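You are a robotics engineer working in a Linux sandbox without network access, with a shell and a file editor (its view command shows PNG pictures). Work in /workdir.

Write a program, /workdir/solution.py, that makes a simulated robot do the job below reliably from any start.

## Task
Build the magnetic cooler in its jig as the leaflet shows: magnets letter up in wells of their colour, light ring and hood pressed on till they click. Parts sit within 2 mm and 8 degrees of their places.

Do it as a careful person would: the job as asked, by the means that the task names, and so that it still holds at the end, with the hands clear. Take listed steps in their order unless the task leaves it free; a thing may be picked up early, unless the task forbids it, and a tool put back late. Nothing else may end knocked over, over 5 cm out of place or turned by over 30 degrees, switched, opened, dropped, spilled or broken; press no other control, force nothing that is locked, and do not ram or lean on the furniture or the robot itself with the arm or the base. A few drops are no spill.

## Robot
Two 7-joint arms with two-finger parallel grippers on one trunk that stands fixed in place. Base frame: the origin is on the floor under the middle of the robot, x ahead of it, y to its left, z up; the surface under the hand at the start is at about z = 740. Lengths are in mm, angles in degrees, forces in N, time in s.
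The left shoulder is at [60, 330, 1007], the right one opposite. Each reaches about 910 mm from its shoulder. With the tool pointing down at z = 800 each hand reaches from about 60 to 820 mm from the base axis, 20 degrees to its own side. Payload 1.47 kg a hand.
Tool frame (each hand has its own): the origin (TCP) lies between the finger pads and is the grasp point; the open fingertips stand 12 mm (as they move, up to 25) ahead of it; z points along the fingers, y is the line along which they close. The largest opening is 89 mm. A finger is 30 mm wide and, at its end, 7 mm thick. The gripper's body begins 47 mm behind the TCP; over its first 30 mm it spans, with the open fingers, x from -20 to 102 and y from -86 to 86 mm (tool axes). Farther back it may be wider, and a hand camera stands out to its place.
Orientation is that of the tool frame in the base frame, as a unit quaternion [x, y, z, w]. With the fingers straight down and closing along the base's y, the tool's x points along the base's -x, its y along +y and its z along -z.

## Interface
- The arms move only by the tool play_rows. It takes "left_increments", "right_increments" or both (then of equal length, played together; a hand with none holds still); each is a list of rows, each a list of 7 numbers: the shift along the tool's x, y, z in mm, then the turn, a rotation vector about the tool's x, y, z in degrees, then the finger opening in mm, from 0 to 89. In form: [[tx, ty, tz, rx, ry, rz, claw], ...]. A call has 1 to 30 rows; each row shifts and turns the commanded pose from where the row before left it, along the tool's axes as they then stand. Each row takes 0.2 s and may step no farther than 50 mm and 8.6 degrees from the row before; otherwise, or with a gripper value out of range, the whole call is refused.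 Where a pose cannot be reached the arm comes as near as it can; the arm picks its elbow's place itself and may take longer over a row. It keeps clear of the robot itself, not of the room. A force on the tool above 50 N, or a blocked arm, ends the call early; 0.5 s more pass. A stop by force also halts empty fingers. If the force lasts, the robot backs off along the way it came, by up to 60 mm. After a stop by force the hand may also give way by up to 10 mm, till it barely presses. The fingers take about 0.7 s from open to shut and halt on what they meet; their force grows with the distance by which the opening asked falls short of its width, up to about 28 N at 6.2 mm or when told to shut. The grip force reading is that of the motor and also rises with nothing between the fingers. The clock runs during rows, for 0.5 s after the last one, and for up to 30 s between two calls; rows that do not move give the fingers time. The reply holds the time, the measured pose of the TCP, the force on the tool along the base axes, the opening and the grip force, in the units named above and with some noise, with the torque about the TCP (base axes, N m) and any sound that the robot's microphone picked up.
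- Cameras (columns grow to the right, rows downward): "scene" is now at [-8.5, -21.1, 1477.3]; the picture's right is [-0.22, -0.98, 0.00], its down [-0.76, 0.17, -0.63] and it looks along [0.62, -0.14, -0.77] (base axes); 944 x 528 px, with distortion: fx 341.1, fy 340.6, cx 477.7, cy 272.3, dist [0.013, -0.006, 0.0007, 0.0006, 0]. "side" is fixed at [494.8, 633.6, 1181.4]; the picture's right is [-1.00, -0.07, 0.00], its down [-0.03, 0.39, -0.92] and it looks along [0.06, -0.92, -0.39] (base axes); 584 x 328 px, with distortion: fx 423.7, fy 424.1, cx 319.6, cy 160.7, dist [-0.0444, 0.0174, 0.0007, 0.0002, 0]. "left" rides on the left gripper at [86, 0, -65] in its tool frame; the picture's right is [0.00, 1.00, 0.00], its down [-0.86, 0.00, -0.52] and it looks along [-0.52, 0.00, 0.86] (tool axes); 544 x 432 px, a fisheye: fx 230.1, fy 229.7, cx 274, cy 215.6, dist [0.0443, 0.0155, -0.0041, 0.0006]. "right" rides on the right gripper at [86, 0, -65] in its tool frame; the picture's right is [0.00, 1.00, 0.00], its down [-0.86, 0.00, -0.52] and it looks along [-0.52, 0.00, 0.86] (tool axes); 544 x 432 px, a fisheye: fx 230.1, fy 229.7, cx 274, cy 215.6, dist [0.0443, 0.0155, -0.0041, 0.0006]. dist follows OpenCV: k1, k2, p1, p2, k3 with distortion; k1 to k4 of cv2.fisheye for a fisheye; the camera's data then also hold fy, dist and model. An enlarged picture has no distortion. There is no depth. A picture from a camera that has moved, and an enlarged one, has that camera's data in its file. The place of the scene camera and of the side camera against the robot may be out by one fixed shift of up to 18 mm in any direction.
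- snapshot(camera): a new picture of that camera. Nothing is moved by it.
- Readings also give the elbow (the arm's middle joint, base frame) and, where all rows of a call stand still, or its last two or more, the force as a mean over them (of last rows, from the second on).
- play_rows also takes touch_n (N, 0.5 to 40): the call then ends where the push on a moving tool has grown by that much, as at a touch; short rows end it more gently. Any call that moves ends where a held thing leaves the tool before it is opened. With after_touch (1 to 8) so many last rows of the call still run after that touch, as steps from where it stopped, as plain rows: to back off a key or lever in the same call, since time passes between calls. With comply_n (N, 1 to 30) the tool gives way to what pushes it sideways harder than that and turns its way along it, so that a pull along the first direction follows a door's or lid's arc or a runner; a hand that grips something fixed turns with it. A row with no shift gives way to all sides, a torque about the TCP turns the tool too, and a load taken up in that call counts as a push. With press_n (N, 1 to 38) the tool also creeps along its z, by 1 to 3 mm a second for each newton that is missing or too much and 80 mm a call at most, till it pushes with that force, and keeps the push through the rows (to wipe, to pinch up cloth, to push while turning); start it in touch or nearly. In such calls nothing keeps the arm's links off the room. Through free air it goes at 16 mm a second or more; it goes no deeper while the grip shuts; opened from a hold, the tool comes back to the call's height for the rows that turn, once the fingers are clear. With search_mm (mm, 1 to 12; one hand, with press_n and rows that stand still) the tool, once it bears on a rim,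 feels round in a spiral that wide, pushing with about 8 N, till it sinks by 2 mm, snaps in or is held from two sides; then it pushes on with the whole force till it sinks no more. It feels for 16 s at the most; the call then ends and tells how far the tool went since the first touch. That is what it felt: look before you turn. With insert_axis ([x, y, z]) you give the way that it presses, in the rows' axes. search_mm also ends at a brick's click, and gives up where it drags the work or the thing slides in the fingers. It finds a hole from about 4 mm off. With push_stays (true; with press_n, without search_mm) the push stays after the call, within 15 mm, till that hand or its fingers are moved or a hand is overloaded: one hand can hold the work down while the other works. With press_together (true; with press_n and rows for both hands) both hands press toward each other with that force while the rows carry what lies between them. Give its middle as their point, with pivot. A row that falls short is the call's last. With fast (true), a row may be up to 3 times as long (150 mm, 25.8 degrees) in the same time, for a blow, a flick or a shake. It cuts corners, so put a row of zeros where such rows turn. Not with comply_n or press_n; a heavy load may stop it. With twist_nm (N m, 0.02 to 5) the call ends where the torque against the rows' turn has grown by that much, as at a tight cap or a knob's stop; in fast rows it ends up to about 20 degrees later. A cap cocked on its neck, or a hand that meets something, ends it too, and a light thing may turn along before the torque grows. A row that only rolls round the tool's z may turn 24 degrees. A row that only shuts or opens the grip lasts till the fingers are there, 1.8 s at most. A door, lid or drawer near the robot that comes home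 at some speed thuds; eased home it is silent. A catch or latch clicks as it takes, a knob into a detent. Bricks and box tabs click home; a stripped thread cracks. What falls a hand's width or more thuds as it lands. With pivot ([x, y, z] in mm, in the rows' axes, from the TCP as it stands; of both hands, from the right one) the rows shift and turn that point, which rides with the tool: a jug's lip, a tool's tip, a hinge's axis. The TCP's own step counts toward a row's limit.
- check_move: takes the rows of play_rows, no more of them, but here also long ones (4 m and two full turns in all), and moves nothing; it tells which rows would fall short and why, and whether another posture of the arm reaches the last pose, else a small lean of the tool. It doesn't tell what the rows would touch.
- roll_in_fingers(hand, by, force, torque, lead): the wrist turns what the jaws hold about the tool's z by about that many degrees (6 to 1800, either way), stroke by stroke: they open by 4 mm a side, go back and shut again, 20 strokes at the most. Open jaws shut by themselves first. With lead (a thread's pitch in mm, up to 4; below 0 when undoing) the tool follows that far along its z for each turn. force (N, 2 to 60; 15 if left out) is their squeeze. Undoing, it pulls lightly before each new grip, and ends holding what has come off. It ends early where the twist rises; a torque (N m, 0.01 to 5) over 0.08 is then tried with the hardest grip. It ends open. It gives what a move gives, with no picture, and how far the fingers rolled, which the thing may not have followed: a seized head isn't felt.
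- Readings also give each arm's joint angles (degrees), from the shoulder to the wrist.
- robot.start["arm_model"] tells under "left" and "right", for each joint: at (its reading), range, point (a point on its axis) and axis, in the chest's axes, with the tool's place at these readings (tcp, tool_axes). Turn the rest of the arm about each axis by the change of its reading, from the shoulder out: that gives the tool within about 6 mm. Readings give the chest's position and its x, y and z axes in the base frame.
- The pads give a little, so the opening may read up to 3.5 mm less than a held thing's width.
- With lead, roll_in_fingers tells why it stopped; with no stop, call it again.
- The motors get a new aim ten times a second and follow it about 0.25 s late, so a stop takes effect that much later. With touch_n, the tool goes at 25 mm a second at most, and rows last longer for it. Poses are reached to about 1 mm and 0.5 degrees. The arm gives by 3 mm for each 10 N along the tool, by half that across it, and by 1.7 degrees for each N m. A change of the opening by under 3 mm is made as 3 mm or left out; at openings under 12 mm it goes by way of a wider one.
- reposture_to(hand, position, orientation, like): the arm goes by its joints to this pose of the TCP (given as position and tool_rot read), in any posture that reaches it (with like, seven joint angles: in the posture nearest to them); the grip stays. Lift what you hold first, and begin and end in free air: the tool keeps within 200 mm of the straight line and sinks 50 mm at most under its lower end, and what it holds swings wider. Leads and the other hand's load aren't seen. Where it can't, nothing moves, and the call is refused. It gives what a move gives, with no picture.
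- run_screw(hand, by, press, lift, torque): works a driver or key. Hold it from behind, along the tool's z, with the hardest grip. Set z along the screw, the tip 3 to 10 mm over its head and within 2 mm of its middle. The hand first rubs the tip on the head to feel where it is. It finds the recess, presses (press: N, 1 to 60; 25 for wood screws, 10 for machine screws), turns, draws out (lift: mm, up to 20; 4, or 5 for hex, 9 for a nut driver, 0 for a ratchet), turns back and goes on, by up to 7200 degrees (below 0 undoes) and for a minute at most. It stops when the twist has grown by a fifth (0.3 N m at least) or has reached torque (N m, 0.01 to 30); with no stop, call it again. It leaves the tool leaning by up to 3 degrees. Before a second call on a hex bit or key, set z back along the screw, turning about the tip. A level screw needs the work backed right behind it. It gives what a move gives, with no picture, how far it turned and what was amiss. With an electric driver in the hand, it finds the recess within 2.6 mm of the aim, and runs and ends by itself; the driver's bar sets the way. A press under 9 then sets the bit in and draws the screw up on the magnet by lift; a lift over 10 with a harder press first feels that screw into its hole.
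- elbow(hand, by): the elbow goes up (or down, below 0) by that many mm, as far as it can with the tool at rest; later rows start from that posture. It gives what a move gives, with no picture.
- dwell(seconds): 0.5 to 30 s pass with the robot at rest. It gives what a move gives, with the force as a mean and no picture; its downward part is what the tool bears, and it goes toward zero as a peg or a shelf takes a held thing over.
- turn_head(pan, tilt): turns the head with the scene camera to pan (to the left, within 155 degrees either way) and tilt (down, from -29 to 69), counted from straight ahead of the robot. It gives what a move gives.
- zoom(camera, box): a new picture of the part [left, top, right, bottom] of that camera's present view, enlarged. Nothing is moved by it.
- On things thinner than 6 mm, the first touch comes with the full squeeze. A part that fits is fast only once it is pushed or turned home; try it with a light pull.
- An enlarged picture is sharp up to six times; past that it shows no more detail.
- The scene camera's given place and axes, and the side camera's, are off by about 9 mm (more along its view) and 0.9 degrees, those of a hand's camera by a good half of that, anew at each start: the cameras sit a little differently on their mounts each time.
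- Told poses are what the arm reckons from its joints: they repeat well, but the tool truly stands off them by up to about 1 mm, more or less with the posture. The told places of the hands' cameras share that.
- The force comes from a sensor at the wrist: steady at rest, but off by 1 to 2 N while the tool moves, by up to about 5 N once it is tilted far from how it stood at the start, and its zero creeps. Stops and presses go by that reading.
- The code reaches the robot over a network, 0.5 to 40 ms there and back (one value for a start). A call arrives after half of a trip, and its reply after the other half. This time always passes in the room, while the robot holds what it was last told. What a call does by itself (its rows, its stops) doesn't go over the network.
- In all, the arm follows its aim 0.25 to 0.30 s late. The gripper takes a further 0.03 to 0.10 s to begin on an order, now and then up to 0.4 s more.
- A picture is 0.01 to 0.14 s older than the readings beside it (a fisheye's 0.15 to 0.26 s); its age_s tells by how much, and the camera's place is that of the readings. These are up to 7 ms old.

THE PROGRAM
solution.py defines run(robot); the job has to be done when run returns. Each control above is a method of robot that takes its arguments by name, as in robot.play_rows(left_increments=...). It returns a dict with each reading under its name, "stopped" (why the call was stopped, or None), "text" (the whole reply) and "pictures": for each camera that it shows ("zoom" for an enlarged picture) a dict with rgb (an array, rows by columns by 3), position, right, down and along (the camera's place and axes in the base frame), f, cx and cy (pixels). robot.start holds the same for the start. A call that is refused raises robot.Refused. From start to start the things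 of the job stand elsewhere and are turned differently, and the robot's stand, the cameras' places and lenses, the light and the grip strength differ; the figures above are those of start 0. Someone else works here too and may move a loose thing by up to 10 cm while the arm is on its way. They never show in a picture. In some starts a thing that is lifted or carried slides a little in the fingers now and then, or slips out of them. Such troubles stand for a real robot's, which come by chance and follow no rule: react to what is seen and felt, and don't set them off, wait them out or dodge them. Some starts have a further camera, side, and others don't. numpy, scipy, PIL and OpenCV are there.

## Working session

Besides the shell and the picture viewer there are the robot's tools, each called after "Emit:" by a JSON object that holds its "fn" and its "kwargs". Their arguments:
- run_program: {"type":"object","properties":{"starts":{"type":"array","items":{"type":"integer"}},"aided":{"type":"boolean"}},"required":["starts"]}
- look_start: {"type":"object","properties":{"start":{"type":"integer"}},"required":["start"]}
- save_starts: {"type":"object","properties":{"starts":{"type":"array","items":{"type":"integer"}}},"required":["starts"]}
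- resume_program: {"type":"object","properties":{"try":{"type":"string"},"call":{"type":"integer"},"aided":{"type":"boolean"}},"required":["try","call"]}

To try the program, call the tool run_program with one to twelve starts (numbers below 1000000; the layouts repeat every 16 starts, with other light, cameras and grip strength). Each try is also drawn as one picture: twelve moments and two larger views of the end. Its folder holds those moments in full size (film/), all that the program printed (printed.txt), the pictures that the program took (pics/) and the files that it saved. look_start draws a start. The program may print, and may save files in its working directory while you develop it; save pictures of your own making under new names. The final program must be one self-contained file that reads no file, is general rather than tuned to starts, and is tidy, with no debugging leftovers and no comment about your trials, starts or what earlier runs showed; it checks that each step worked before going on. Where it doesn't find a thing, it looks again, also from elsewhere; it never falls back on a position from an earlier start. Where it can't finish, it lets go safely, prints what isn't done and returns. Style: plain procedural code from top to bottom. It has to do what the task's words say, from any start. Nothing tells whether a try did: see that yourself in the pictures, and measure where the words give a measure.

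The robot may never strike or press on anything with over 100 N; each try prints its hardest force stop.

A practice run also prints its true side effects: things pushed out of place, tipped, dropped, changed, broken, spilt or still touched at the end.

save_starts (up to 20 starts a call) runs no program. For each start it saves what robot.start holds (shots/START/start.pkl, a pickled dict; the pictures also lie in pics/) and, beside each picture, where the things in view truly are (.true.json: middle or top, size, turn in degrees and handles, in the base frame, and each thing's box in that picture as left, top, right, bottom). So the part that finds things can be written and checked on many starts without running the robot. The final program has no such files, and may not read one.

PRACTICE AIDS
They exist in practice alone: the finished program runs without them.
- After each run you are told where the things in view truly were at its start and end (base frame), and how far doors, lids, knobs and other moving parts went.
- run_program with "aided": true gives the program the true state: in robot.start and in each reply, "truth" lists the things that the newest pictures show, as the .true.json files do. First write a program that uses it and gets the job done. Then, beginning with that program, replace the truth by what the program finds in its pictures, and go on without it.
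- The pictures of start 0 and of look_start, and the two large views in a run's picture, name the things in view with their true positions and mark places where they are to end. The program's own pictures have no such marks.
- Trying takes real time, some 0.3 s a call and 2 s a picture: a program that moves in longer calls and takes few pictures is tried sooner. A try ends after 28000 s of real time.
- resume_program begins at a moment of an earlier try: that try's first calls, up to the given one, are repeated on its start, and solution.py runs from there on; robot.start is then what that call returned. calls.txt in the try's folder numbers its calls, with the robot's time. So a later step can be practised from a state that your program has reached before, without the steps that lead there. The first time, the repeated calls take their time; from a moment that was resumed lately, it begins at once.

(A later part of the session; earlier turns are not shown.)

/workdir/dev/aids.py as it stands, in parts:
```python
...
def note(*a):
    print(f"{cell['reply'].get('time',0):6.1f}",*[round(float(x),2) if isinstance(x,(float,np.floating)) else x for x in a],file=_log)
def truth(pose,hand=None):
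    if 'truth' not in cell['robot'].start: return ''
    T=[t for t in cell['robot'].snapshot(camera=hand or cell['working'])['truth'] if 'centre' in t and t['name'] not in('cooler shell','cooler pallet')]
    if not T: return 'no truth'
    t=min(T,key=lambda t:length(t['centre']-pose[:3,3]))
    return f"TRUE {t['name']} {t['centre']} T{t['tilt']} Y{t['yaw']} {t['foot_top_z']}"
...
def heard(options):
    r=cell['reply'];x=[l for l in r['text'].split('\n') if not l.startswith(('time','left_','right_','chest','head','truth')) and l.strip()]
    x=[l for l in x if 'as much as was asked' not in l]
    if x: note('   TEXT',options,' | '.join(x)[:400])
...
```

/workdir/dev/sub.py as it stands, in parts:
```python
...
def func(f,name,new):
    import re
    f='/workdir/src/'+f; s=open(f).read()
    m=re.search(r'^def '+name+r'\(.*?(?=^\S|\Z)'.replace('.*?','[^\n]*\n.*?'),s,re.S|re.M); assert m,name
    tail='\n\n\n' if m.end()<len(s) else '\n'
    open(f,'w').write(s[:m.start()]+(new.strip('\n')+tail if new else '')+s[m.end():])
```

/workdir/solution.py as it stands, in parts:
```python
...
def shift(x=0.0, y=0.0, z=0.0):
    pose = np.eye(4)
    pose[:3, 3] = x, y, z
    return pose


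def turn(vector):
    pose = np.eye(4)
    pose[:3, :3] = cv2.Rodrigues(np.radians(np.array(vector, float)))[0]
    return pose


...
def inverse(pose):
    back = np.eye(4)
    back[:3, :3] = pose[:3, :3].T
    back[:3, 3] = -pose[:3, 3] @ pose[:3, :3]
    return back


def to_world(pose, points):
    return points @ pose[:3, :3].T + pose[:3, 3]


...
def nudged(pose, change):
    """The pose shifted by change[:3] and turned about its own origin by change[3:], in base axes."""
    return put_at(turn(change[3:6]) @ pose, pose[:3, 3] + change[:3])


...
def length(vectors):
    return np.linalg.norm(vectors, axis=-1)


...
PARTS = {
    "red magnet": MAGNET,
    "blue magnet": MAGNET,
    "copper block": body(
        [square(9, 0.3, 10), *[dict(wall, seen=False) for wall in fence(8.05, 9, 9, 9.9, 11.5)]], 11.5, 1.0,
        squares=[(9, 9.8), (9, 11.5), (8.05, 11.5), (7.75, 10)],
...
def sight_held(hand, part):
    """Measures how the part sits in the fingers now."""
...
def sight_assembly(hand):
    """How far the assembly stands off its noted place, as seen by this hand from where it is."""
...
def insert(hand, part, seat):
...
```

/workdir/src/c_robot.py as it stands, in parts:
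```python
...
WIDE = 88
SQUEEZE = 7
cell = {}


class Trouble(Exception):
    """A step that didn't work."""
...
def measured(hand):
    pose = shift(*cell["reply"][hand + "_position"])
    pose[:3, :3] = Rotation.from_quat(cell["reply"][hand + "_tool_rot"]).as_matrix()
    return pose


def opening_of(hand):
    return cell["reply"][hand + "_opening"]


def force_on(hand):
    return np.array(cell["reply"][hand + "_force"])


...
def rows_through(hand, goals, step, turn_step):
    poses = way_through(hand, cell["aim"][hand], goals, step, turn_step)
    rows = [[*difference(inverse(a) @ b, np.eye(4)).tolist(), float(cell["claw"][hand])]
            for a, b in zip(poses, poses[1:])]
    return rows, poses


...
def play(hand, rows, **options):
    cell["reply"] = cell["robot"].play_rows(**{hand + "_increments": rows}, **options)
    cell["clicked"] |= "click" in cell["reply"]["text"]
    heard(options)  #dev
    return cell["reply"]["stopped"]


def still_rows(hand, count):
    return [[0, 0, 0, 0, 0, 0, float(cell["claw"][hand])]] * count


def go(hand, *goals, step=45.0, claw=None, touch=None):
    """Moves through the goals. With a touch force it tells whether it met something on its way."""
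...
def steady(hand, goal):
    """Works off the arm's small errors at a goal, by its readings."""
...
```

```bash
cd /workdir && grep -h "TEXT\|TROUBLE\|insert\|searched\|pushed\|press" runs/019_start7/log.txt | sed "s/'insert_axis': \[[^]]*\],\?//" | cut -c1-330
```

```text
  13.9    TEXT {} left joints allow a turn about the tool's z of: [50.0, -340.0]
  16.0    TEXT {} left joints allow a turn about the tool's z of: [70.0, -350.0]
  20.2    TEXT {} left joints allow a turn about the tool's z of: [160.0, -260.0]
  24.5    TEXT {} left joints allow a turn about the tool's z of: [250.0, -170.0]
  26.3    TEXT {} left joints allow a turn about the tool's z of: [230.0, -140.0]
  30.6    TEXT {} left joints allow a turn about the tool's z of: [120.0, -240.0]
  33.3    TEXT {} left joints allow a turn about the tool's z of: [120.0, -300.0]
  36.8    TEXT {'touch_n': 2.5} left joints allow a turn about the tool's z of: [120.0, -300.0]
  37.7    TEXT {} left joints allow a turn about the tool's z of: [120.0, -300.0]
  39.7    TEXT {'touch_n': 2.5} left joints allow a turn about the tool's z of: [120.0, -300.0]
  40.7    TEXT {} left joints allow a turn about the tool's z of: [120.0, -300.0]
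  42.0    TEXT {} left joints allow a turn about the tool's z of: [120.0, -300.0]
  45.1    TEXT {} left joints allow a turn about the tool's z of: [90.0, -260.0]
  50.2    TEXT {} right joints allow a turn about the tool's z of: [340.0, -50.0]
  52.5    TEXT {} right joints allow a turn about the tool's z of: [350.0, -70.0]
  56.8    TEXT {} right joints allow a turn about the tool's z of: [260.0, -160.0]
  61.4    TEXT {} right joints allow a turn about the tool's z of: [170.0, -250.0]
  63.1    TEXT {} right joints allow a turn about the tool's z of: [170.0, -230.0]
  67.4    TEXT {} right joints allow a turn about the tool's z of: [270.0, -130.0]
  70.0    TEXT {} right joints allow a turn about the tool's z of: [300.0, -120.0]
  73.3    TEXT {'touch_n': 2.5} right joints allow a turn about the tool's z of: [300.0, -120.0]
  74.2    TEXT {} right joints allow a turn about the tool's z of: [300.0, -120.0]
  76.2    TEXT {'touch_n': 2.5} right joints allow a turn about the tool's z of: [300.0, -120.0]
  77.2    TEXT {} right joints allow a turn about the tool's z of: [300.0, -120.0]
  79.5    TEXT {} right joints allow a turn about the tool's z of: [300.0, -120.0]
  83.4    TEXT {} right joints allow a turn about the tool's z of: [260.0, -90.0]
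  85.9    TEXT {} left joints allow a turn about the tool's z of: [80.0, -310.0]
  87.5    TEXT {} left joints allow a turn about the tool's z of: [110.0, -310.0]
  89.2    TEXT {} left joints allow a turn about the tool's z of: [120.0, -310.0]
  91.3    TEXT {'touch_n': 3} left joints allow a turn about the tool's z of: [120.0, -310.0]
  92.9    TEXT {} left joints allow a turn about the tool's z of: [120.0, -310.0]
  94.3    TEXT {} left joints allow a turn about the tool's z of: [120.0, -310.0]
  96.1    TEXT {} left joints allow a turn about the tool's z of: [110.0, -310.0]
  97.5    TEXT {'touch_n': 6} left joints allow a turn about the tool's z of: [110.0, -310.0]
  99.9    TEXT {'touch_n': 4} left joints allow a turn about the tool's z of: [110.0, -310.0]
 101.8    TEXT {'touch_n': 4} left joints allow a turn about the tool's z of: [110.0, -310.0]
 102.7    TEXT {'touch_n': 3} left joints allow a turn about the tool's z of: [110.0, -310.0]
 103.6    TEXT {'touch_n': 3} left joints allow a turn about the tool's z of: [110.0, -310.0]
 104.6    TEXT {'touch_n': 3} left joints allow a turn about the tool's z of: [110.0, -310.0]
 105.5    TEXT {'touch_n': 3} left joints allow a turn about the tool's z of: [110.0, -310.0]
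 106.4    TEXT {'touch_n': 3} left joints allow a turn about the tool's z of: [110.0, -310.0]
 108.4    TEXT {'touch_n': 5} left joints allow a turn about the tool's z of: [110.0, -310.0]
 108.4   insert red magnet 0 [-0.45 -0.29  3.85  0.07  0.44  0.06] [0.2 0.4 0.3] TRUE disc magnet [524.0, 0.0, 773.0] T2 Y66.0 [767.0, 778.0]
 125.9    TEXT {'press_n': 8,  'search_mm': 2} left joints allow a turn about the tool's z of: [110.0, -310.0] | the left tool went since the first touch: [-0.6, -0.2, -0.4]
 125.9   searched [-0.25  0.01 -0.85 -0.36 -0.61 -0.41] [ 3.9 -1.1  5.4] TRUE disc magnet [524.0, 0.0, 769.0] T1 Y61.0 [764.0, 774.0]
 127.3    TEXT {} left joints allow a turn about the tool's z of: [110.0, -310.0]
 128.6    TEXT {} left joints allow a turn about the tool's z of: [110.0, -310.0]
 128.6 TROUBLE the left arm didn't get to its goal (it fell short)
 130.1    TEXT {} left joints allow a turn about the tool's z of: [110.0, -310.0]
 131.8    TEXT {} left joints allow a turn about the tool's z of: [100.0, -310.0]
 133.2    TEXT {} left joints allow a turn about the tool's z of: [100.0, -320.0]
 139.0    TEXT {} left joints allow a turn about the tool's z of: [90.0, -270.0]
 142.1    TEXT {} right joints allow a turn about the tool's z of: [280.0, -130.0]
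 143.6    TEXT {} right joints allow a turn about the tool's z of: [280.0, -120.0]
 153.9    TEXT {} right joints allow a turn about the tool's z of: [200.0, -230.0]
 160.2    TEXT {} right joints allow a turn about the tool's z of: [350.0, -60.0]
 160.2 TROUBLE can't see which way up the red magnet lies
 162.4    TEXT {} right joints allow a turn about the tool's z of: [350.0, -60.0]
 163.9    TEXT {} right joints allow a turn about the tool's z of: [360.0, -60.0]
 165.8    TEXT {} right joints allow a turn about the tool's z of: [350.0, -50.0]
 177.5    TEXT {} right joints allow a turn about the tool's z of: [200.0, -230.0]
 183.8    TEXT {} right joints allow a turn about the tool's z of: [340.0, -70.0]
 183.8 TROUBLE can't see which way up the red magnet lies
 185.9    TEXT {} right joints allow a turn about the tool's z of: [340.0, -70.0]
 188.7    TEXT {} right joints allow a turn about the tool's z of: [290.0, -120.0]
 190.3    TEXT {} right joints allow a turn about the tool's z of: [290.0, -110.0]
 199.8    TEXT {} right joints allow a turn about the tool's z of: [210.0, -220.0]
 201.3    TEXT {} right joints allow a turn about the tool's z of: [210.0, -220.0]
 207.0    TEXT {} right joints allow a turn about the tool's z of: [360.0, -50.0]
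 208.4    TEXT {'touch_n': 6} right joints allow a turn about the tool's z of: [360.0, -50.0]
 208.4 TROUBLE can't see which way up the red magnet lies
 210.5    TEXT {} right joints allow a turn about the tool's z of: [360.0, -50.0]
 211.8    TEXT {} right joints allow a turn about the tool's z of: [360.0, -50.0]
 213.7    TEXT {} right joints allow a turn about the tool's z of: [360.0, -50.0]
 226.2    TEXT {} right joints allow a turn about the tool's z of: [200.0, -230.0]
 232.5    TEXT {} right joints allow a turn about the tool's z of: [350.0, -60.0]
 232.5 TROUBLE can't see which way up the red magnet lies
 234.7    TEXT {} right joints allow a turn about the tool's z of: [350.0, -60.0]
 236.2    TEXT {} right joints allow a turn about the tool's z of: [360.0, -60.0]
 238.0    TEXT {} right joints allow a turn about the tool's z of: [350.0, -60.0]
 249.8    TEXT {} right joints allow a turn about the tool's z of: [200.0, -230.0]
 256.7    TEXT {} right joints allow a turn about the tool's z of: [360.0, -50.0]
 256.7 TROUBLE can't see which way up the red magnet lies
 258.8    TEXT {} right joints allow a turn about the tool's z of: [360.0, -50.0]
 262.0    TEXT {} right joints allow a turn about the tool's z of: [290.0, -120.0]
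 264.2    TEXT {} right joints allow a turn about the tool's z of: [290.0, -110.0]
 272.7    TEXT {} right joints allow a turn about the tool's z of: [270.0, -90.0]
 276.0    TEXT {} right joints allow a turn about the tool's z of: [280.0, -130.0]
 277.5    TEXT {} right joints allow a turn about the tool's z of: [280.0, -120.0]
 280.5    TEXT {} right joints allow a turn about the tool's z of: [330.0, -80.0]
 282.8    TEXT {'touch_n': 3} right joints allow a turn about the tool's z of: [330.0, -80.0]
 283.7    TEXT {'touch_n': 3} right joints allow a turn about the tool's z of: [330.0, -80.0]
 284.8    TEXT {'touch_n': 3} right joints allow a turn about the tool's z of: [330.0, -80.0]
 285.7    TEXT {'touch_n': 3} right joints allow a turn about the tool's z of: [330.0, -80.0]
 286.6    TEXT {'touch_n': 3} right joints allow a turn about the tool's z of: [330.0, -80.0]
 288.2    TEXT {} right joints allow a turn about the tool's z of: [330.0, -80.0]
 289.5    TEXT {} right joints allow a turn about the tool's z of: [330.0, -80.0]
 291.2    TEXT {} right joints allow a turn about the tool's z of: [300.0, -110.0]
 292.1    TEXT {'touch_n': 6} right joints allow a turn about the tool's z of: [300.0, -110.0]
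 295.0    TEXT {'touch_n': 4} right joints allow a turn about the tool's z of: [300.0, -110.0]
 297.1    TEXT {'touch_n': 4} right joints allow a turn about the tool's z of: [300.0, -110.0]
 298.0    TEXT {'touch_n': 3} right joints allow a turn about the tool's z of: [300.0, -110.0]
 299.0    TEXT {'touch_n': 3} right joints allow a turn about the tool's z of: [300.0, -110.0]
 299.9    TEXT {'touch_n': 3} right joints allow a turn about the tool's z of: [300.0, -110.0]
 300.8    TEXT {'touch_n': 3} right joints allow a turn about the tool's z of: [300.0, -110.0]
 301.8    TEXT {'touch_n': 3} right joints allow a turn about the tool's z of: [300.0, -110.0]
 304.1    TEXT {'touch_n': 5} right joints allow a turn about the tool's z of: [300.0, -110.0]
 304.1   insert red magnet 0 [-0.2  -0.07 -0.21  0.08  0.04  0.15] [0.  0.1 2.1] TRUE disc magnet [541.0, 30.0, 769.0] T0 Y-105.0 [764.0, 774.0]
 305.2    TEXT {} right joints allow a turn about the tool's z of: [300.0, -110.0]
 306.5    TEXT {} right joints allow a turn about the tool's z of: [300.0, -110.0]
 309.7    TEXT {} right joints allow a turn about the tool's z of: [300.0, -90.0]
 311.9    TEXT {} right joints allow a turn about the tool's z of: [310.0, -100.0]
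 316.0    TEXT {} right joints allow a turn about the tool's z of: [330.0, -70.0]
 317.4    TEXT {} right joints allow a turn about the tool's z of: [300.0, -70.0]
 319.3    TEXT {} right joints allow a turn about the tool's z of: [320.0, -110.0]
 321.4    TEXT {'touch_n': 3} right joints allow a turn about the tool's z of: [320.0, -110.0]
 322.3    TEXT {'touch_n': 3} right joints allow a turn about the tool's z of: [320.0, -110.0]
 323.2    TEXT {'touch_n': 3} right joints allow a turn about the tool's z of: [320.0, -110.0]
 324.1    TEXT {'touch_n': 3} right joints allow a turn about the tool's z of: [320.0, -110.0]
 325.1    TEXT {'touch_n': 3} right joints allow a turn about the tool's z of: [320.0, -110.0]
 326.0    TEXT {'touch_n': 3} right joints allow a turn about the tool's z of: [320.0, -110.0]
 327.6    TEXT {} right joints allow a turn about the tool's z of: [320.0, -110.0]
 329.0    TEXT {} right joints allow a turn about the tool's z of: [290.0, -110.0]
 330.9    TEXT {} right joints allow a turn about the tool's z of: [320.0, -90.0]
 331.9    TEXT {'touch_n': 6} right joints allow a turn about the tool's z of: [320.0, -90.0]
 334.7    TEXT {'touch_n': 4} right joints allow a turn about the tool's z of: [320.0, -90.0]
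 336.7    TEXT {'touch_n': 4} right joints allow a turn about the tool's z of: [320.0, -90.0]
 338.8    TEXT {'touch_n': 5} right joints allow a turn about the tool's z of: [320.0, -90.0]
 338.8   insert blue magnet 0 [ 0.15  0.12  2.73 -0.22 -0.11  0.03] [-0.5 -0.2  0.2] TRUE disc magnet [525.0, 40.0, 772.0] T0 Y21.0 [767.0, 777.0]
 355.9    TEXT {'press_n': 8,  'search_mm': 2} right joints allow a turn about the tool's z of: [320.0, -90.0] | the right tool went since the first touch: [-0.8, 0.1, -3.5]
 355.9   searched [-0.05  0.72 -1.17 -0.22 -0.11  0.03] [-1.9 -1.9  9.4] TRUE disc magnet [524.0, 40.0, 769.0] T0 Y22.0 [764.0, 774.0]
 357.7    TEXT {} right joints allow a turn about the tool's z of: [320.0, -90.0]
 359.1    TEXT {} right joints allow a turn about the tool's z of: [320.0, -90.0]
 360.0    TEXT {} right joints allow a turn about the tool's z of: [320.0, -90.0]
 361.5    TEXT {} right joints allow a turn about the tool's z of: [310.0, -80.0]
 362.9    TEXT {} right joints allow a turn about the tool's z of: [320.0, -90.0]
 369.3    TEXT {} right joints allow a turn about the tool's z of: [270.0, -90.0]
 371.8    TEXT {} left joints allow a turn about the tool's z of: [130.0, -280.0]
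 373.6    TEXT {} left joints allow a turn about the tool's z of: [130.0, -290.0]
 385.3    TEXT {} left joints allow a turn about the tool's z of: [140.0, -270.0]
 387.3    TEXT {} left joints allow a turn about the tool's z of: [160.0, -260.0]
 400.1    TEXT {} left joints allow a turn about the tool's z of: [130.0, -240.0]
 401.7    TEXT {} left joints allow a turn about the tool's z of: [120.0, -230.0]
 404.2    TEXT {} left joints allow a turn about the tool's z of: [90.0, -260.0]
 406.5    TEXT {'touch_n': 3} left joints allow a turn about the tool's z of: [90.0, -260.0]
 407.4    TEXT {'touch_n': 3} left joints allow a turn about the tool's z of: [90.0, -260.0]
 408.3    TEXT {'touch_n': 3} left joints allow a turn about the tool's z of: [90.0, -260.0]
 409.5    TEXT {} left joints allow a turn about the tool's z of: [90.0, -260.0]
 410.8    TEXT {} left joints allow a turn about the tool's z of: [90.0, -250.0]
 412.9    TEXT {} left joints allow a turn about the tool's z of: [150.0, -270.0]
 414.1    TEXT {'touch_n': 6} left joints allow a turn about the tool's z of: [150.0, -270.0]
 417.0    TEXT {'touch_n': 4} left joints allow a turn about the tool's z of: [150.0, -270.0]
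 418.9    TEXT {'touch_n': 4} left joints allow a turn about the tool's z of: [150.0, -270.0]
 419.9    TEXT {'touch_n': 3} left joints allow a turn about the tool's z of: [150.0, -270.0]
 420.8    TEXT {'touch_n': 3} left joints allow a turn about the tool's z of: [150.0, -270.0]
 422.5    TEXT {'touch_n': 5} left joints allow a turn about the tool's z of: [150.0, -270.0]
 422.5   insert copper block 0 [ 0.38 -0.24  3.85 -0.09  0.08  0.01] [-0.9  0.   4.2] TRUE copper block [525.0, 20.0, 774.0] T1 Y0.0 [768.0, 779.0]
 439.4    TEXT {'press_n': 8,  'search_mm': 2} left joints allow a turn about the tool's z of: [150.0, -260.0] | the left tool went since the first touch: [0.4, 0.0, -1.5]
 439.4   searched [ 0.88 -0.64  2.35  0.07  0.09  1.39] [-3.9  2.7  8.6] TRUE copper block [526.0, 19.0, 772.0] T0 Y1.0 [766.0, 778.0]
 440.8    TEXT {} left joints allow a turn about the tool's z of: [150.0, -270.0]
 442.1    TEXT {} left joints allow a turn about the tool's z of: [150.0, -260.0]
 443.5    TEXT {} left joints allow a turn about the tool's z of: [120.0, -280.0]
 445.1    TEXT {} left joints allow a turn about the tool's z of: [150.0, -270.0]
 449.1    TEXT {} left joints allow a turn about the tool's z of: [110.0, -290.0]
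 450.7    TEXT {} left joints allow a turn about the tool's z of: [110.0, -280.0]
 452.8    TEXT {} left joints allow a turn about the tool's z of: [140.0, -280.0]
 455.1    TEXT {'touch_n': 3} left joints allow a turn about the tool's z of: [140.0, -280.0]
 456.0    TEXT {'touch_n': 3} left joints allow a turn about the tool's z of: [140.0, -280.0]
 456.9    TEXT {'touch_n': 3} left joints allow a turn about the tool's z of: [140.0, -280.0]
< truncated lines 170-177 >
....1    TEXT {'touch_n': 4} left joints allow a turn about the tool's z of: [150.0, -270.0]
 469.6    TEXT {'touch_n': 5} left joints allow a turn about the tool's z of: [150.0, -270.0]
 469.6   insert cooling tile 0 [ 0.57 -0.18  0.48  0.01 -0.14  0.31] [ 0.2 -0.6  2.3] TRUE cooling tile [526.0, 19.0, 776.0] T1 Y-90.0 [774.0, 779.0]
 470.6    TEXT {} left joints allow a turn about the tool's z of: [150.0, -270.0]
 471.7    TEXT {} left joints allow a turn about the tool's z of: [150.0, -270.0]
 473.0    TEXT {} left joints allow a turn about the tool's z of: [120.0, -280.0]
 474.6    TEXT {} left joints allow a turn about the tool's z of: [140.0, -270.0]
 478.5    TEXT {} left joints allow a turn about the tool's z of: [140.0, -280.0]
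 479.9    TEXT {} left joints allow a turn about the tool's z of: [130.0, -280.0]
 481.7    TEXT {} left joints allow a turn about the tool's z of: [130.0, -290.0]
 484.2    TEXT {'touch_n': 3} left joints allow a turn about the tool's z of: [130.0, -290.0]
 485.2    TEXT {'touch_n': 3} left joints allow a turn about the tool's z of: [130.0, -290.0]
 486.1    TEXT {'touch_n': 3} left joints allow a turn about the tool's z of: [130.0, -290.0]
 487.0    TEXT {'touch_n': 3} left joints allow a turn about the tool's z of: [130.0, -290.0]
 488.7    TEXT {} left joints allow a turn about the tool's z of: [130.0, -290.0]
 490.0    TEXT {} left joints allow a turn about the tool's z of: [130.0, -290.0]
 492.4    TEXT {} left joints allow a turn about the tool's z of: [140.0, -280.0]
 493.3    TEXT {'touch_n': 6} left joints allow a turn about the tool's z of: [140.0, -280.0]
 496.4    TEXT {'touch_n': 4} left joints allow a turn about the tool's z of: [140.0, -280.0]
 498.4    TEXT {'touch_n': 4} left joints allow a turn about the tool's z of: [140.0, -280.0]
 499.4    TEXT {'touch_n': 3} left joints allow a turn about the tool's z of: [140.0, -280.0]
 500.3    TEXT {'touch_n': 3} left joints allow a turn about the tool's z of: [140.0, -280.0]
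 501.2    TEXT {'touch_n': 3} left joints allow a turn about the tool's z of: [140.0, -280.0]
 502.2    TEXT {'touch_n': 3} left joints allow a turn about the tool's z of: [140.0, -280.0]
 504.1    TEXT {'touch_n': 5} left joints allow a turn about the tool's z of: [140.0, -280.0]
 504.1   insert light ring 0 [-0.01  0.04  1.55 -0.04  0.03 -0.22] [-0.6  0.   1. ] TRUE light ring [526.0, 19.0, 771.0] T0 Y154.0 [765.0, 777.0]
 507.1    TEXT {'press_n': 38, } left joints allow a turn about the tool's z of: [140.0, -280.0]
 507.1   pushed [ 0.69 -0.66 -1.95 -0.02  0.19 -0.31] [-15.2  12.   38.2] TRUE light ring [526.0, 19.0, 771.0] T1 Y154.0 [765.0, 778.0]
 509.0    TEXT {} left joints allow a turn about the tool's z of: [140.0, -280.0]
 510.4    TEXT {} left joints allow a turn about the tool's z of: [140.0, -280.0]
 510.4 TROUBLE the left arm didn't get to its goal (it fell short)
 511.9    TEXT {} left joints allow a turn about the tool's z of: [140.0, -280.0]
 513.2    TEXT {} left joints allow a turn about the tool's z of: [130.0, -290.0]
 514.8    TEXT {} left joints allow a turn about the tool's z of: [130.0, -290.0]
 517.1    TEXT {} left joints allow a turn about the tool's z of: [130.0, -290.0]
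 518.0    TEXT {'touch_n': 3} left joints allow a turn about the tool's z of: [130.0, -290.0]
 519.0    TEXT {'touch_n': 3} left joints allow a turn about the tool's z of: [130.0, -290.0]
 521.1    TEXT {'touch_n': 3} left joints allow a turn about the tool's z of: [130.0, -290.0]
 524.5    TEXT {'press_n': 38, } left joints allow a turn about the tool's z of: [130.0, -290.0] | heard: snap
 524.5   press light ring 0.36 -8.2 46.4 [ 3.4 -0.9 22.3]
 525.9    TEXT {} left joints allow a turn about the tool's z of: [130.0, -290.0]
 525.9 TROUBLE the left arm didn't get to its goal (it fell short)
 527.4    TEXT {} left joints allow a turn about the tool's z of: [130.0, -290.0]
 528.7    TEXT {} left joints allow a turn about the tool's z of: [120.0, -300.0]
 530.3    TEXT {} left joints allow a turn about the tool's z of: [120.0, -300.0]
 532.6    TEXT {} left joints allow a turn about the tool's z of: [120.0, -300.0]
 533.5    TEXT {'touch_n': 3} left joints allow a turn about the tool's z of: [120.0, -300.0]
 534.4    TEXT {'touch_n': 3} left joints allow a turn about the tool's z of: [120.0, -300.0]
 535.4    TEXT {'touch_n': 3} left joints allow a turn about the tool's z of: [120.0, -300.0]
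 536.3    TEXT {'touch_n': 3} left joints allow a turn about the tool's z of: [120.0, -300.0]
 537.2    TEXT {'touch_n': 3} left joints allow a turn about the tool's z of: [120.0, -300.0]
 539.4    TEXT {'touch_n': 3} left joints allow a turn about the tool's z of: [120.0, -300.0]
 542.4    TEXT {'press_n': 38, } left joints allow a turn about the tool's z of: [120.0, -300.0]
 542.4   press light ring 0.4 -1.2 40.2 [-9.9  6.4 37.3]
 544.2    TEXT {} left joints allow a turn about the tool's z of: [120.0, -300.0]
 544.2 TROUBLE the left arm didn't get to its goal (it fell short)
 545.7    TEXT {} left joints allow a turn about the tool's z of: [120.0, -300.0]
 547.0    TEXT {} left joints allow a turn about the tool's z of: [110.0, -310.0]
 548.4    TEXT {} left joints allow a turn about the tool's z of: [110.0, -310.0]
 552.6    TEXT {} left joints allow a turn about the tool's z of: [90.0, -300.0]
 554.1    TEXT {} left joints allow a turn about the tool's z of: [90.0, -300.0]
 556.0    TEXT {} left joints allow a turn about the tool's z of: [100.0, -290.0]
 559.4    TEXT {'touch_n': 3} left joints allow a turn about the tool's z of: [100.0, -290.0]
 560.3    TEXT {'touch_n': 3} left joints allow a turn about the tool's z of: [100.0, -290.0]
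 562.0    TEXT {} left joints allow a turn about the tool's z of: [100.0, -290.0]
 563.3    TEXT {} left joints allow a turn about the tool's z of: [90.0, -290.0]
 565.6    TEXT {} left joints allow a turn about the tool's z of: [120.0, -300.0]
 566.6    TEXT {'touch_n': 6} left joints allow a turn about the tool's z of: [120.0, -300.0]
 569.1    TEXT {'touch_n': 4} left joints allow a turn about the tool's z of: [120.0, -300.0]
 571.4    TEXT {'touch_n': 4} left joints allow a turn about the tool's z of: [120.0, -300.0]
 572.3    TEXT {'touch_n': 3} left joints allow a turn about the tool's z of: [120.0, -300.0]
 573.2    TEXT {'touch_n': 3} left joints allow a turn about the tool's z of: [120.0, -300.0]
 574.1    TEXT {'touch_n': 3} left joints allow a turn about the tool's z of: [120.0, -300.0]
 575.1    TEXT {'touch_n': 3} left joints allow a turn about the tool's z of: [120.0, -300.0]
 576.0    TEXT {'touch_n': 3} left joints allow a turn about the tool's z of: [120.0, -300.0]
 578.0    TEXT {'touch_n': 5} left joints allow a turn about the tool's z of: [120.0, -300.0]
 578.0   insert heat sink 0 [ 0.43  0.29  2.56 -0.1   0.19  0.09] [-0.7 -0.9  1.7] TRUE heat sink [526.0, 20.0, 788.0] T0 Y-105.0 [777.0, 799.0]
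 595.2    TEXT {'press_n': 8,  'search_mm': 2} left joints allow a turn about the tool's z of: [120.0, -300.0] | the left tool went since the first touch: [-0.2, -0.6, -0.2]
 595.2   searched [ 0.63 -0.81  1.96 -0.34 -0.07 -0.68] [-1.1  1.   7. ] TRUE heat sink [526.0, 18.0, 787.0] T0 Y-106.0 [777.0, 798.0]
 596.1    TEXT {} left joints allow a turn about the tool's z of: [120.0, -300.0]
 597.5    TEXT {'touch_n': 4} left joints allow a turn about the tool's z of: [140.0, -280.0]
 599.4    TEXT {'touch_n': 4} left joints allow a turn about the tool's z of: [140.0, -280.0]
 600.3    TEXT {'touch_n': 3} left joints allow a turn about the tool's z of: [140.0, -280.0]
 601.2    TEXT {'touch_n': 3} left joints allow a turn about the tool's z of: [140.0, -280.0]
 602.1    TEXT {'touch_n': 3} left joints allow a turn about the tool's z of: [140.0, -280.0]
 603.1    TEXT {'touch_n': 3} left joints allow a turn about the tool's z of: [140.0, -280.0]
 605.0    TEXT {'touch_n': 5} left joints allow a turn about the tool's z of: [140.0, -280.0]
 605.0   insert heat sink 15 [-0.01 -0.25  0.25  0.04  0.23  0.35] [-0.8 -0.5  2.4] TRUE heat sink [526.0, 20.0, 786.0] T0 Y-90.0 [775.0, 796.0]
 606.1    TEXT {} left joints allow a turn about the tool's z of: [140.0, -280.0]
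 607.9    TEXT {} left joints allow a turn about the tool's z of: [140.0, -280.0]
 609.4    TEXT {} left joints allow a turn about the tool's z of: [130.0, -290.0]
 610.9    TEXT {} left joints allow a turn about the tool's z of: [130.0, -290.0]
 614.3    TEXT {} left joints allow a turn about the tool's z of: [90.0, -270.0]
 615.9    TEXT {} left joints allow a turn about the tool's z of: [90.0, -270.0]
 617.3    TEXT {} left joints allow a turn about the tool's z of: [120.0, -280.0]
 619.8    TEXT {'touch_n': 3} left joints allow a turn about the tool's z of: [120.0, -310.0]
 621.4    TEXT {} left joints allow a turn about the tool's z of: [120.0, -310.0]
 622.8    TEXT {} left joints allow a turn about the tool's z of: [120.0, -280.0]
 624.3    TEXT {} left joints allow a turn about the tool's z of: [110.0, -310.0]
 626.7    TEXT {'touch_n': 4} left joints allow a turn about the tool's z of: [110.0, -310.0]
 628.7    TEXT {'touch_n': 4} left joints allow a turn about the tool's z of: [110.0, -310.0]
 631.6    TEXT {'touch_n': 5} left joints allow a turn about the tool's z of: [110.0, -310.0]
 631.6   insert ring fan 0 [ 0.27 -0.2   0.29  0.05 -0.21 -0.08] [-1.4 -0.2  4.1] TRUE ring fan [526.0, 20.0, 792.0] T0 Y1.0 [788.0, 797.0]
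 632.5    TEXT {} left joints allow a turn about the tool's z of: [110.0, -310.0]
 633.9    TEXT {} left joints allow a turn about the tool's z of: [110.0, -310.0]
 635.2    TEXT {} left joints allow a turn about the tool's z of: [100.0, -320.0]
 636.6    TEXT {} left joints allow a turn about the tool's z of: [100.0, -320.0]
 642.2    TEXT {} left joints allow a turn about the tool's z of: [90.0, -270.0]
 644.1    TEXT {} right joints allow a turn about the tool's z of: [290.0, -70.0]
 645.7    TEXT {} right joints allow a turn about the tool's z of: [320.0, -70.0]
 647.2    TEXT {} right joints allow a turn about the tool's z of: [330.0, -60.0]
 650.5    TEXT {'touch_n': 3} right joints allow a turn about the tool's z of: [280.0, -60.0]
 652.5    TEXT {} right joints allow a turn about the tool's z of: [280.0, -60.0]
 653.9    TEXT {} right joints allow a turn about the tool's z of: [330.0, -70.0]
 656.8    TEXT {} right joints allow a turn about the tool's z of: [270.0, -140.0]
 660.7    TEXT {'touch_n': 4} right joints allow a turn about the tool's z of: [270.0, -140.0]
 662.9    TEXT {'touch_n': 4} right joints allow a turn about the tool's z of: [270.0, -140.0]
 663.8    TEXT {'touch_n': 3} right joints allow a turn about the tool's z of: [270.0, -140.0]
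 664.7    TEXT {'touch_n': 3} right joints allow a turn about the tool's z of: [270.0, -140.0]
 665.6    TEXT {'touch_n': 3} right joints allow a turn about the tool's z of: [270.0, -140.0]
 666.6    TEXT {'touch_n': 3} right joints allow a turn about the tool's z of: [270.0, -140.0]
 667.5    TEXT {'touch_n': 3} right joints allow a turn about the tool's z of: [270.0, -140.0]
 669.9    TEXT {'touch_n': 5} right joints allow a turn about the tool's z of: [270.0, -140.0]
 669.9   insert grille hood 0 [-0.17  0.21  2.11  0.03 -0.24 -0.03] [-1.   0.1  0.9] TRUE heat sink [526.0, 19.0, 786.0] T0 Y-90.0 [775.0, 796.0]
 687.0    TEXT {'press_n': 8,  'search_mm': 2} right joints allow a turn about the tool's z of: [270.0, -140.0] | the right tool went since the first touch: [-0.2, 0.1, -0.1]
 687.0   searched [-0.27  0.61  1.71  0.16 -0.63 -1.17] [-2.  -1.3  9.4] TRUE heat sink [526.0, 19.0, 786.0] T0 Y-90.0 [775.0, 796.0]
 688.9    TEXT {'press_n': 38, } right joints allow a turn about the tool's z of: [270.0, -140.0] | heard: snap | stops so far: 1, the hardest at 50 N | stopped in row 7 (right hand): the force on the tool passed its limit at 50 N (the readings are from after the stop); the commanded pose is now the measured one
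 688.9   pushed [ -1.47   2.31 -16.69   0.05  -0.4   -0.03] [-2.2 -0.6  2.1] TRUE heat sink [526.0, 19.0, 786.0] T0 Y-89.0 [776.0, 796.0]
 690.2    TEXT {} right joints allow a turn about the tool's z of: [270.0, -140.0] | stops so far: 1, the hardest at 50 N
 692.1    TEXT {} right joints allow a turn about the tool's z of: [270.0, -140.0] | stops so far: 1, the hardest at 50 N
 693.3    TEXT {} right joints allow a turn about the tool's z of: [280.0, -140.0] | stops so far: 1, the hardest at 50 N
 694.7    TEXT {} right joints allow a turn about the tool's z of: [280.0, -130.0] | stops so far: 1, the hardest at 50 N
 694.7 TROUBLE the shell can't be made out
 715.8    TEXT {} right joints allow a turn about the tool's z of: [280.0, -130.0] | stops so far: 1, the hardest at 50 N
 717.0    TEXT {} right joints allow a turn about the tool's z of: [290.0, -130.0] | stops so far: 1, the hardest at 50 N
 718.5    TEXT {} right joints allow a turn about the tool's z of: [290.0, -120.0] | stops so far: 1, the hardest at 50 N
 718.5 TROUBLE the shell can't be made out
 721.1    TEXT {} right joints allow a turn about the tool's z of: [290.0, -120.0] | stops so far: 1, the hardest at 50 N
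 722.4    TEXT {} right joints allow a turn about the tool's z of: [300.0, -120.0] | stops so far: 1, the hardest at 50 N
 723.8    TEXT {} right joints allow a turn about the tool's z of: [300.0, -120.0] | stops so far: 1, the hardest at 50 N
 723.8 TROUBLE the shell can't be made out
 726.6    TEXT {} right joints allow a turn about the tool's z of: [300.0, -120.0] | stops so far: 1, the hardest at 50 N
 728.5    TEXT {} right joints allow a turn about the tool's z of: [300.0, -110.0] | stops so far: 1, the hardest at 50 N
 730.0    TEXT {} right joints allow a turn about the tool's z of: [300.0, -110.0] | stops so far: 1, the hardest at 50 N
 730.0 TROUBLE the shell can't be made out
 732.7    TEXT {} right joints allow a turn about the tool's z of: [300.0, -110.0] | stops so far: 1, the hardest at 50 N
 733.8    TEXT {} right joints allow a turn about the tool's z of: [310.0, -100.0] | stops so far: 1, the hardest at 50 N
 735.4    TEXT {} right joints allow a turn about the tool's z of: [310.0, -100.0] | stops so far: 1, the hardest at 50 N
 735.4 TROUBLE the shell can't be made out
 738.2    TEXT {} right joints allow a turn about the tool's z of: [290.0, -100.0] | stops so far: 1, the hardest at 50 N
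 739.4    TEXT {} right joints allow a turn about the tool's z of: [310.0, -80.0] | stops so far: 1, the hardest at 50 N
 740.9    TEXT {} right joints allow a turn about the tool's z of: [320.0, -90.0] | stops so far: 1, the hardest at 50 N
 740.9 TROUBLE the shell can't be made out
 743.6    TEXT {} right joints allow a turn about the tool's z of: [300.0, -90.0] | stops so far: 1, the hardest at 50 N
 747.3    TEXT {} right joints allow a turn about the tool's z of: [270.0, -90.0] | stops so far: 1, the hardest at 50 N
```

```bash
cd /workdir && sed -i "s/x=\[l for l in x if 'as much as was asked' not in l\]/x=[l for l in x if not any(k in l for k in('as much as was asked','joints allow','stops so far'))];options={k:v for k,v in options.items() if k!='insert_axis'}/" dev/aids.py; for s in 2 12; do echo == $s; sed -E "s/(left|right) joints allow[^|]*//; s/\{[^}]*\}//; s/\| stops so far[^|]*//" runs/019_start$s/log.txt | grep -v "TEXT *$" | grep "TEXT\|TROUBLE\|insert\|searched\|pushed\|press" | grep -v "made out\|fell short" | sed 's/  */ /g; s/TRUE [a-z ]*//' | cut -c1-170; done
```

```text
== 2
 105.7 insert red magnet 0 [ 0.14 0.27 2.32 -0.14 -0.05 0.16] [ 0.1 -0.2 -0.2] [509.0, -20.0, 772.0] T1 Y60.0 [767.0, 777.0]
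 123.1 TEXT | the right tool went since the first touch: [-0.7, 0.2, 0.1]
 123.1 searched [-0.86 0.87 -0.58 -0.17 -0.41 -0.97] [ 0.7 -3.8 9.7] [508.0, -19.0, 769.0] T0 Y58.0 [764.0, 774.0]
 162.3 insert red magnet 0 [ 0.04 -0.28 -0.24 0.05 -0.17 -0.03] [0.3 0.2 2. ] [541.0, -19.0, 769.0] T0 Y35.0 [764.0, 774.0]
 196.8 insert red magnet 0 [ 0.26 0.02 2.33 -0.08 -0.13 0.09] [ 0.3 -0.2 -0.1] [525.0, -48.0, 772.0] T0 Y152.0 [767.0, 777.0]
 214.2 TEXT | the right tool went since the first touch: [-0.6, -0.2, -0.1]
 214.2 searched [-0.04 -0.18 -0.27 0.1 -0.58 -0.32] [ 3.4 -0.3 6.1] [525.0, -48.0, 769.0] T0 Y151.0 [764.0, 774.0]
 250.9 insert blue magnet 0 [ 0.61 0.64 5.01 -0.33 0.24 0.22] [ 0.1 -0.2 0.6] [525.0, -9.0, 774.0] T1 Y76.0 [769.0, 779.0]
 268.1 TEXT | the right tool went since the first touch: [-0.9, -1.3, -2.0]
 268.1 searched [-0.29 -0.36 2.61 -0.25 -0.38 -0.98] [ 0. -0.7 6.4] [525.0, -10.0, 771.0] T1 Y75.0 [766.0, 777.0]
 317.0 insert blue magnet 0 [ 0.61 0.17 3.52 -0.1 0.22 0.11] [ 0.3 -0.1 0.1] [542.0, -38.0, 773.0] T0 Y-162.0 [768.0, 778.0]
 334.3 TEXT | the left tool went since the first touch: [-0.7, -0.5, -1.0]
 334.3 searched [ 0.01 -0.53 2.32 -0.09 -0.25 -0.59] [-0.5 1.4 6.7] [542.0, -39.0, 772.0] T0 Y-163.0 [767.0, 777.0]
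 377.5 insert blue magnet 0 [ 0.11 -0.53 -0.11 -0.16 0.04 0.03] [-0.7 0. 3. ] [509.0, -39.0, 769.0] T0 Y-163.0 [764.0, 774.0]
 412.3 insert copper block 0 [ 0.19 0.25 7.1 -0.01 0.17 0.11] [ 0. -0.4 0.7] [525.0, -29.0, 777.0] T1 Y180.0 [771.0, 782.0]
 429.5 TEXT | the left tool went since the first touch: [-2.9, 1.1, -2.9]
 429.5 searched [-2.61 1.05 4.2 -0.13 -0.06 -0.23] [0.7 0. 8.8] [522.0, -28.0, 774.0] T0 Y179.0 [768.0, 779.0]
 519.7 TEXT | stopped in row 2 (left hand): the held thing left the tool; the commanded pose is now the measured one
 519.7 TROUBLE the cooling tile isn't in the fingers
 628.4 TROUBLE the cooling tile isn't in the fingers
 660.2 insert light ring 0 [ 0.18 -0.09 1.16 0.09 -0.08 0.13] [-0.6 0.4 3.4] [525.0, -30.0, 771.0] T0 Y-98.0 [765.0, 777.0]
 661.6 TEXT | stopped in row 4 (left hand): the force on the tool passed its limit at 50 N (the readings are from after the stop); the commanded pose is now the measured 
 661.6 pushed [ 1.98 -0.59 -1.74 -0. -0.21 0.13] [ 0.3 -0.1 1.4] [526.0, -31.0, 771.0] T0 Y-98.0 [765.0, 777.0]
 680.8 TEXT | heard: snap 
 680.8 press light ring 0.45 -2.2 40.6 [-14.7 11. 37.7]
 705.0 press light ring 0.35 -4.0 47.7 [-5.8 3.6 32.7]
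 752.3 insert heat sink 0 [ 0.64 -0.49 -0.04 0.23 0.14 0.09] [ 0.4 -0.5 -0.1] [526.0, -30.0, 786.0] T0 Y-165.0 [775.0, 796.0]
 785.2 insert ring fan 0 [ 0.15 0.42 -0.11 0.08 -0.07 0.14] [-0.1 -0.4 2.1] [526.0, -30.0, 793.0] T0 Y48.0 [788.0, 797.0]
 822.6 insert grille hood 0 [-0.14 -0.35 1.46 -0.01 0.03 0.1 ] [ 0.2 -0.2 -0.1] [526.0, -30.0, 788.0] T0 Y90.0 [773.0, 802.0]
 825.6 pushed [ 1.26 -0.05 -12.14 -0.7 0.16 0.21] [-14.2 -11.7 37.8] [526.0, -29.0, 787.0] T0 Y88.0 [772.0, 801.0]
== 12
 102.1 insert red magnet 0 [-0.14 0.2 2.66 -0.22 0.16 0.09] [-0.1 -0.2 -0.1] [642.0, -120.0, 772.0] T0 Y-109.0 [766.0, 777.0]
 119.5 TEXT | the right tool went since the first touch: [0.1, 0.0, -0.6]
 119.5 searched [ 0.16 0.2 -0.94 0.21 -0.22 -0.58] [-1.7 0.8 7.1] [643.0, -120.0, 769.0] T0 Y-113.0 [764.0, 774.0]
 202.8 insert red magnet 0 [-0.06 -0.32 1.43 -0.11 -0.06 0.16] [ 0.1 -0.2 0.1] [609.0, -119.0, 771.0] T0 Y21.0 [766.0, 776.0]
 288.4 insert red magnet 0 [0.31 0.14 3.43 0.08 0.05 0.24] [-0.2 -0.3 0.1] [627.0, -147.0, 772.0] T0 Y-129.0 [767.0, 777.0]
 305.6 TEXT | the right tool went since the first touch: [-2.2, -1.1, -4.6]
 305.6 searched [-1.49 -1.06 -1.67 -0. -0.56 1.07] [ 1.4 -0.3 7.9] [625.0, -149.0, 769.0] T1 Y-128.0 [764.0, 774.0]
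 337.4 insert red magnet 0 [ 0.01 -0.2 2.87 0.12 0.16 -0.12] [-0.3 -0.5 0.3] [625.0, -148.0, 772.0] T1 Y-142.0 [767.0, 778.0]
 354.6 TEXT | the right tool went since the first touch: [-0.6, -0.6, -4.7]
 354.6 searched [-0.19 -0.5 -1.83 0.22 0.11 0.55] [-1.3 -0.7 8.9] [625.0, -148.0, 769.0] T0 Y-139.0 [764.0, 774.0]
 387.2 insert blue magnet 0 [ 0.43 0.92 4.8 -0.19 0.05 -0.06] [ 0. -0.3 0.6] [643.0, -139.0, 774.0] T0 Y-164.0 [768.0, 779.0]
 404.4 TEXT | the right tool went since the first touch: [-2.6, 0.9, -1.9]
 404.4 searched [-1.67 1.42 2.7 0.65 -0.43 -0.54] [2.5 0.6 8.2] [641.0, -138.0, 772.0] T0 Y-165.0 [767.0, 777.0]
 445.4 insert blue magnet 0 [ 0.22 0.17 -0.3 -0.11 -0.24 0.08] [-0.7 -0.5 2.3] [609.0, -139.0, 769.0] T0 Y41.0 [764.0, 774.0]
 481.2 insert blue magnet 0 [-0.13 0.41 0.03 -0.22 0.2 0. ] [-0.1 0.1 2.3] [624.0, -110.0, 769.0] T0 Y-30.0 [764.0, 774.0]
 519.9 insert copper block 0 [ 0.06 0.14 3.01 0.28 -0.24 -0.15] [-0.8 -0.5 2. ] [625.0, -129.0, 773.0] T0 Y-180.0 [767.0, 779.0]
 555.5 insert cooling tile 0 [ 0.41 0.11 -0.17 -0.03 -0. 0.1 ] [ 0.2 -0.2 0.2] [625.0, -129.0, 777.0] T1 Y-89.0 [775.0, 779.0]
 587.1 insert light ring 0 [-0.05 0.21 0.74 0.07 -0.19 0.01] [-0.3 -0.1 3.1] [624.0, -129.0, 771.0] T0 Y139.0 [765.0, 777.0]
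 590.1 pushed [ 2.45 1.11 -2.96 -0.18 0.43 0.01] [-15.5 -5.1 38. ] [626.0, -129.0, 771.0] T0 Y138.0 [765.0, 778.0]
```

```bash
cd /workdir && python3 - <<'E'
import sys;sys.path.insert(0,'dev');from sub import *
func('c_robot.py','push','''
def creep(hand, change):
    """A small, slow move in touch with something; the arm's springiness takes up what can't give way."""
    rows, poses = rows_through(hand, [nudged(cell["aim"][hand], np.r_[change, 0, 0, 0])], 0.7, 1.5)
    stopped = play(hand, rows + still_rows(hand, 1))
    cell["aim"][hand] = measured(hand) if stopped else poses[-1]
    if stopped:
        raise Trouble(f"the {hand} arm was stopped ({stopped})")


def bear_down(hand, force, level, unloaded):
    """Pushes down step by step, giving way sideways, till it reaches the force or the level, or something snaps."""
    for _ in range(16):
        push = force_on(hand) - unloaded
        down = min((force - push[2]) * GIVE, measured(hand)[2, 3] - level, 2)
        if cell["snapped"] or (abs(down) < 0.4 and length(push[:2]) < 2 + force / 5):
            break
        creep(hand, [*push[:2] * GIVE / 2.5, -down])
        note('   bear', measured(hand)[:3, 3], force_on(hand) - unloaded, opening_of(hand))  #dev
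''')
sub('c_robot.py','SQUEEZE = 7\n','SQUEEZE = 7\nGIVE = 0.3  # mm by which the arm gives way for each newton along the tool\n')
sub('c_robot.py','''    cell["clicked"] |= "click" in cell["reply"]["text"]''','''    cell["snapped"] |= any(sound in cell["reply"]["text"].partition("heard")[2] for sound in ("snap", "click"))''')
E
cat > dev/res.py <<'E'
"""res.py RUN START TAG SCRIPT [k]: builds solution.py that resumes from a checkpoint"""
import sys,glob,pickle,base64,zlib
run,start,tag,script=sys.argv[1:5];k=int(sys.argv[5]) if len(sys.argv)>5 else 0
d=f'/workdir/runs/{int(run):03d}_start{start}'
f=[f for f in sorted(glob.glob(d+'/c*.pkl')) if f.split('/')[-1][6:-4]==tag or f.split('/')[-1][1:5]==tag][k]
b=open(f,'rb').read();t=pickle.loads(b)[2]
call=[l.split()[0] for l in open(d+'/calls.txt') if 'dwell' in l and abs(float(l.split()[1])-t)<.15]
src=''.join(open(g).read() for g in sorted(glob.glob('/workdir/src/*.py'))+['/workdir/dev/aids.py'])
src+=f'''
def restore(robot):
    import pickle,base64,zlib
    c,more,_=pickle.loads(zlib.decompress(base64.b64decode({base64.b64encode(zlib.compress(b))!r})))
    cell.update(c,robot=robot,reply=robot.start,snapped=False)
    for p in cell['parts']: p['model']=PARTS[p['name']]
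    return more
'''+open(f'/workdir/dev/{script}.py').read()
open('/workdir/solution.py','w').write(src);compile(src,'s','exec');print(f,'call',call)
E
cat > dev/r1.py <<'E'
def run(robot):
    seat=restore(robot)['seat'];hand=cell['working'];part=cell['held'];model=part['model'];rng=np.random.default_rng(1)
    for k in range(16):
        go(hand, shift(z=9) @ seat @ inverse(part["grip"]), step=3)
        sight_held(hand,part);off=sight_assembly(hand)
        goal=off@seat@inverse(part['grip'])
        if k%2==0: e=rng.uniform(.5,1.1,2)*rng.choice([-1,1,0,1,-1],2)
        goal=shift(*e)@goal;z0=goal[2,3];above=shift(z=5.8)@goal
        go(hand,above,step=1.5);steady(hand,above);un=force_on(hand);o=[]
        def rec(): o.append(f"{measured(hand)[2,3]-z0:.1f}/{length((force_on(hand)-un)[:2]):.0f}/{(force_on(hand)-un)[2]:.0f}")
        A=seat[:3,:3]
        if k%2==0:
            bear_down(hand,4,z0+1,un);rec();z=measured(hand)[2,3];last=np.zeros(3)
            for p in ((1,0),(1,1),(-1,1),(-1,-1),(1,-1),(1,0),(0,0)):
                p=1.4*np.array([*p,0]);creep(hand,A@(p-last));last=p;rec()
                if measured(hand)[2,3]<z-.8: break
        else:
            d=A@[1,1,0];tilt=np.cross(Z,d)*2.5;foot=to_world(measured(hand)@part['grip'],-5.75*Z)
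            T=shift(*foot)@turn(tilt)@shift(*-foot)
            g=shift(*-1.2*d)@T@above
            go(hand,g,step=1);steady(hand,g)
            bear_down(hand,4,z0+1,un);rec()
            for i in range(2): creep(hand,1.3*d);rec()
            creep(hand,-1.2*d);rec()
        bear_down(hand,4,z0+1,un);rec()
        note('RES',k%2,e,off[:3,3],' '.join(o),truth(seat,hand)[17:])
        creep(hand,4*Z)
E
python3 dev/res.py 19 7 insert_copper_block r1
```

```text
/workdir/runs/019_start7/c0415_insert_copper_block.pkl call ['245']
```

```bash
cd /workdir && python3 dev/res.py 19 12 insert_copper_block r1
```

```text
/workdir/runs/019_start12/c0509_insert_copper_block.pkl call ['366']
```

Emit:
{"fn": "resume_program", "kwargs": {"try": "019_start12", "call": 366, "aided": true}}

```text
start 12: the program ran to its end; ended at 822 s after 293 calls; force stops 0; side effects: cool block is still touched; picture: runs/020_start12/film.png
truly, at the start (base frame, mm): disc magnet middle [736.0, 68.0, 757.0], turned -32.0 degrees; disc magnet middle [430.0, 64.0, 757.0], turned 120.0 degrees; disc magnet middle [598.0, 10.0, 757.0], turned -94.0 degrees; disc magnet middle [574.0, -163.0, 757.0], turned -149.0 degrees; disc magnet middle [676.0, 149.0, 757.0], turned -45.0 degrees; disc magnet middle [466.0, 41.0, 757.0], turned 71.0 degrees; copper block middle [605.0, 77.0, 758.0], turned -174.0 degrees; cooling tile middle [655.0, 0.0, 762.0], turned -90.0 degrees; heat sink middle [505.0, -186.0, 762.0], turned 154.0 degrees; ring fan middle [728.0, -146.0, 756.0], turned 9.0 degrees; light ring middle [663.0, -324.0, 758.0], turned 94.0 degrees; grille hood middle [724.0, -53.0, 766.0], turned -179.0 degrees; cooler pallet middle [585.0, -130.0, 752.0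], turned -90.0 degrees; cooler shell middle [625.0, -130.0, 764.0], turned -90.0 degrees; green-sealed box middle [698.0, 335.0, 807.0], turned -90.0 degrees; red-sealed box middle [756.0, 333.0, 807.0], turned -90.0 degrees
truly, at the end (base frame, mm): disc magnet middle [607.0, -120.0, 769.0], turned 11.0 degrees; disc magnet middle [625.0, -111.0, 769.0], turned -33.0 degrees; disc magnet middle [641.0, -120.0, 769.0], turned -118.0 degrees; disc magnet middle [641.0, -139.0, 769.0], turned -169.0 degrees; disc magnet middle [624.0, -149.0, 769.0], turned -146.0 degrees; disc magnet middle [607.0, -139.0, 769.0], turned 34.0 degrees; copper block middle [623.0, -130.0, 776.0], turned 180.0 degrees; cooling tile middle [655.0, 0.0, 762.0], turned -90.0 degrees; heat sink middle [462.0, -254.0, 762.0], turned 153.0 degrees; ring fan middle [728.0, -146.0, 756.0], turned 9.0 degrees; light ring middle [663.0, -324.0, 758.0], turned 94.0 degrees; grille hood middle [724.0, -53.0, 766.0], turned -179.0 degrees; cooler shell middle [624.0, -130.0, 764.0], turned -90.0 degrees; cooler pallet middle [585.0, -130.0, 752.0], turned -90.0 degrees; cooler leaflet middle [912.0, -94.0, 873.0], turned -92.0 degrees; green-sealed box middle [698.0, 335.0, 807.0], turned -90.0 degrees
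truly, parts that move: export carton right bottom flap turns from 90 (shut) to 0 (open) degrees: -0 at the start, -0 to -0 on the way, -0 at the end; export carton back bottom flap turns from 90 (shut) to 0 (open) degrees: 0 at the start, 0 to 0 on the way, 0 at the end
```

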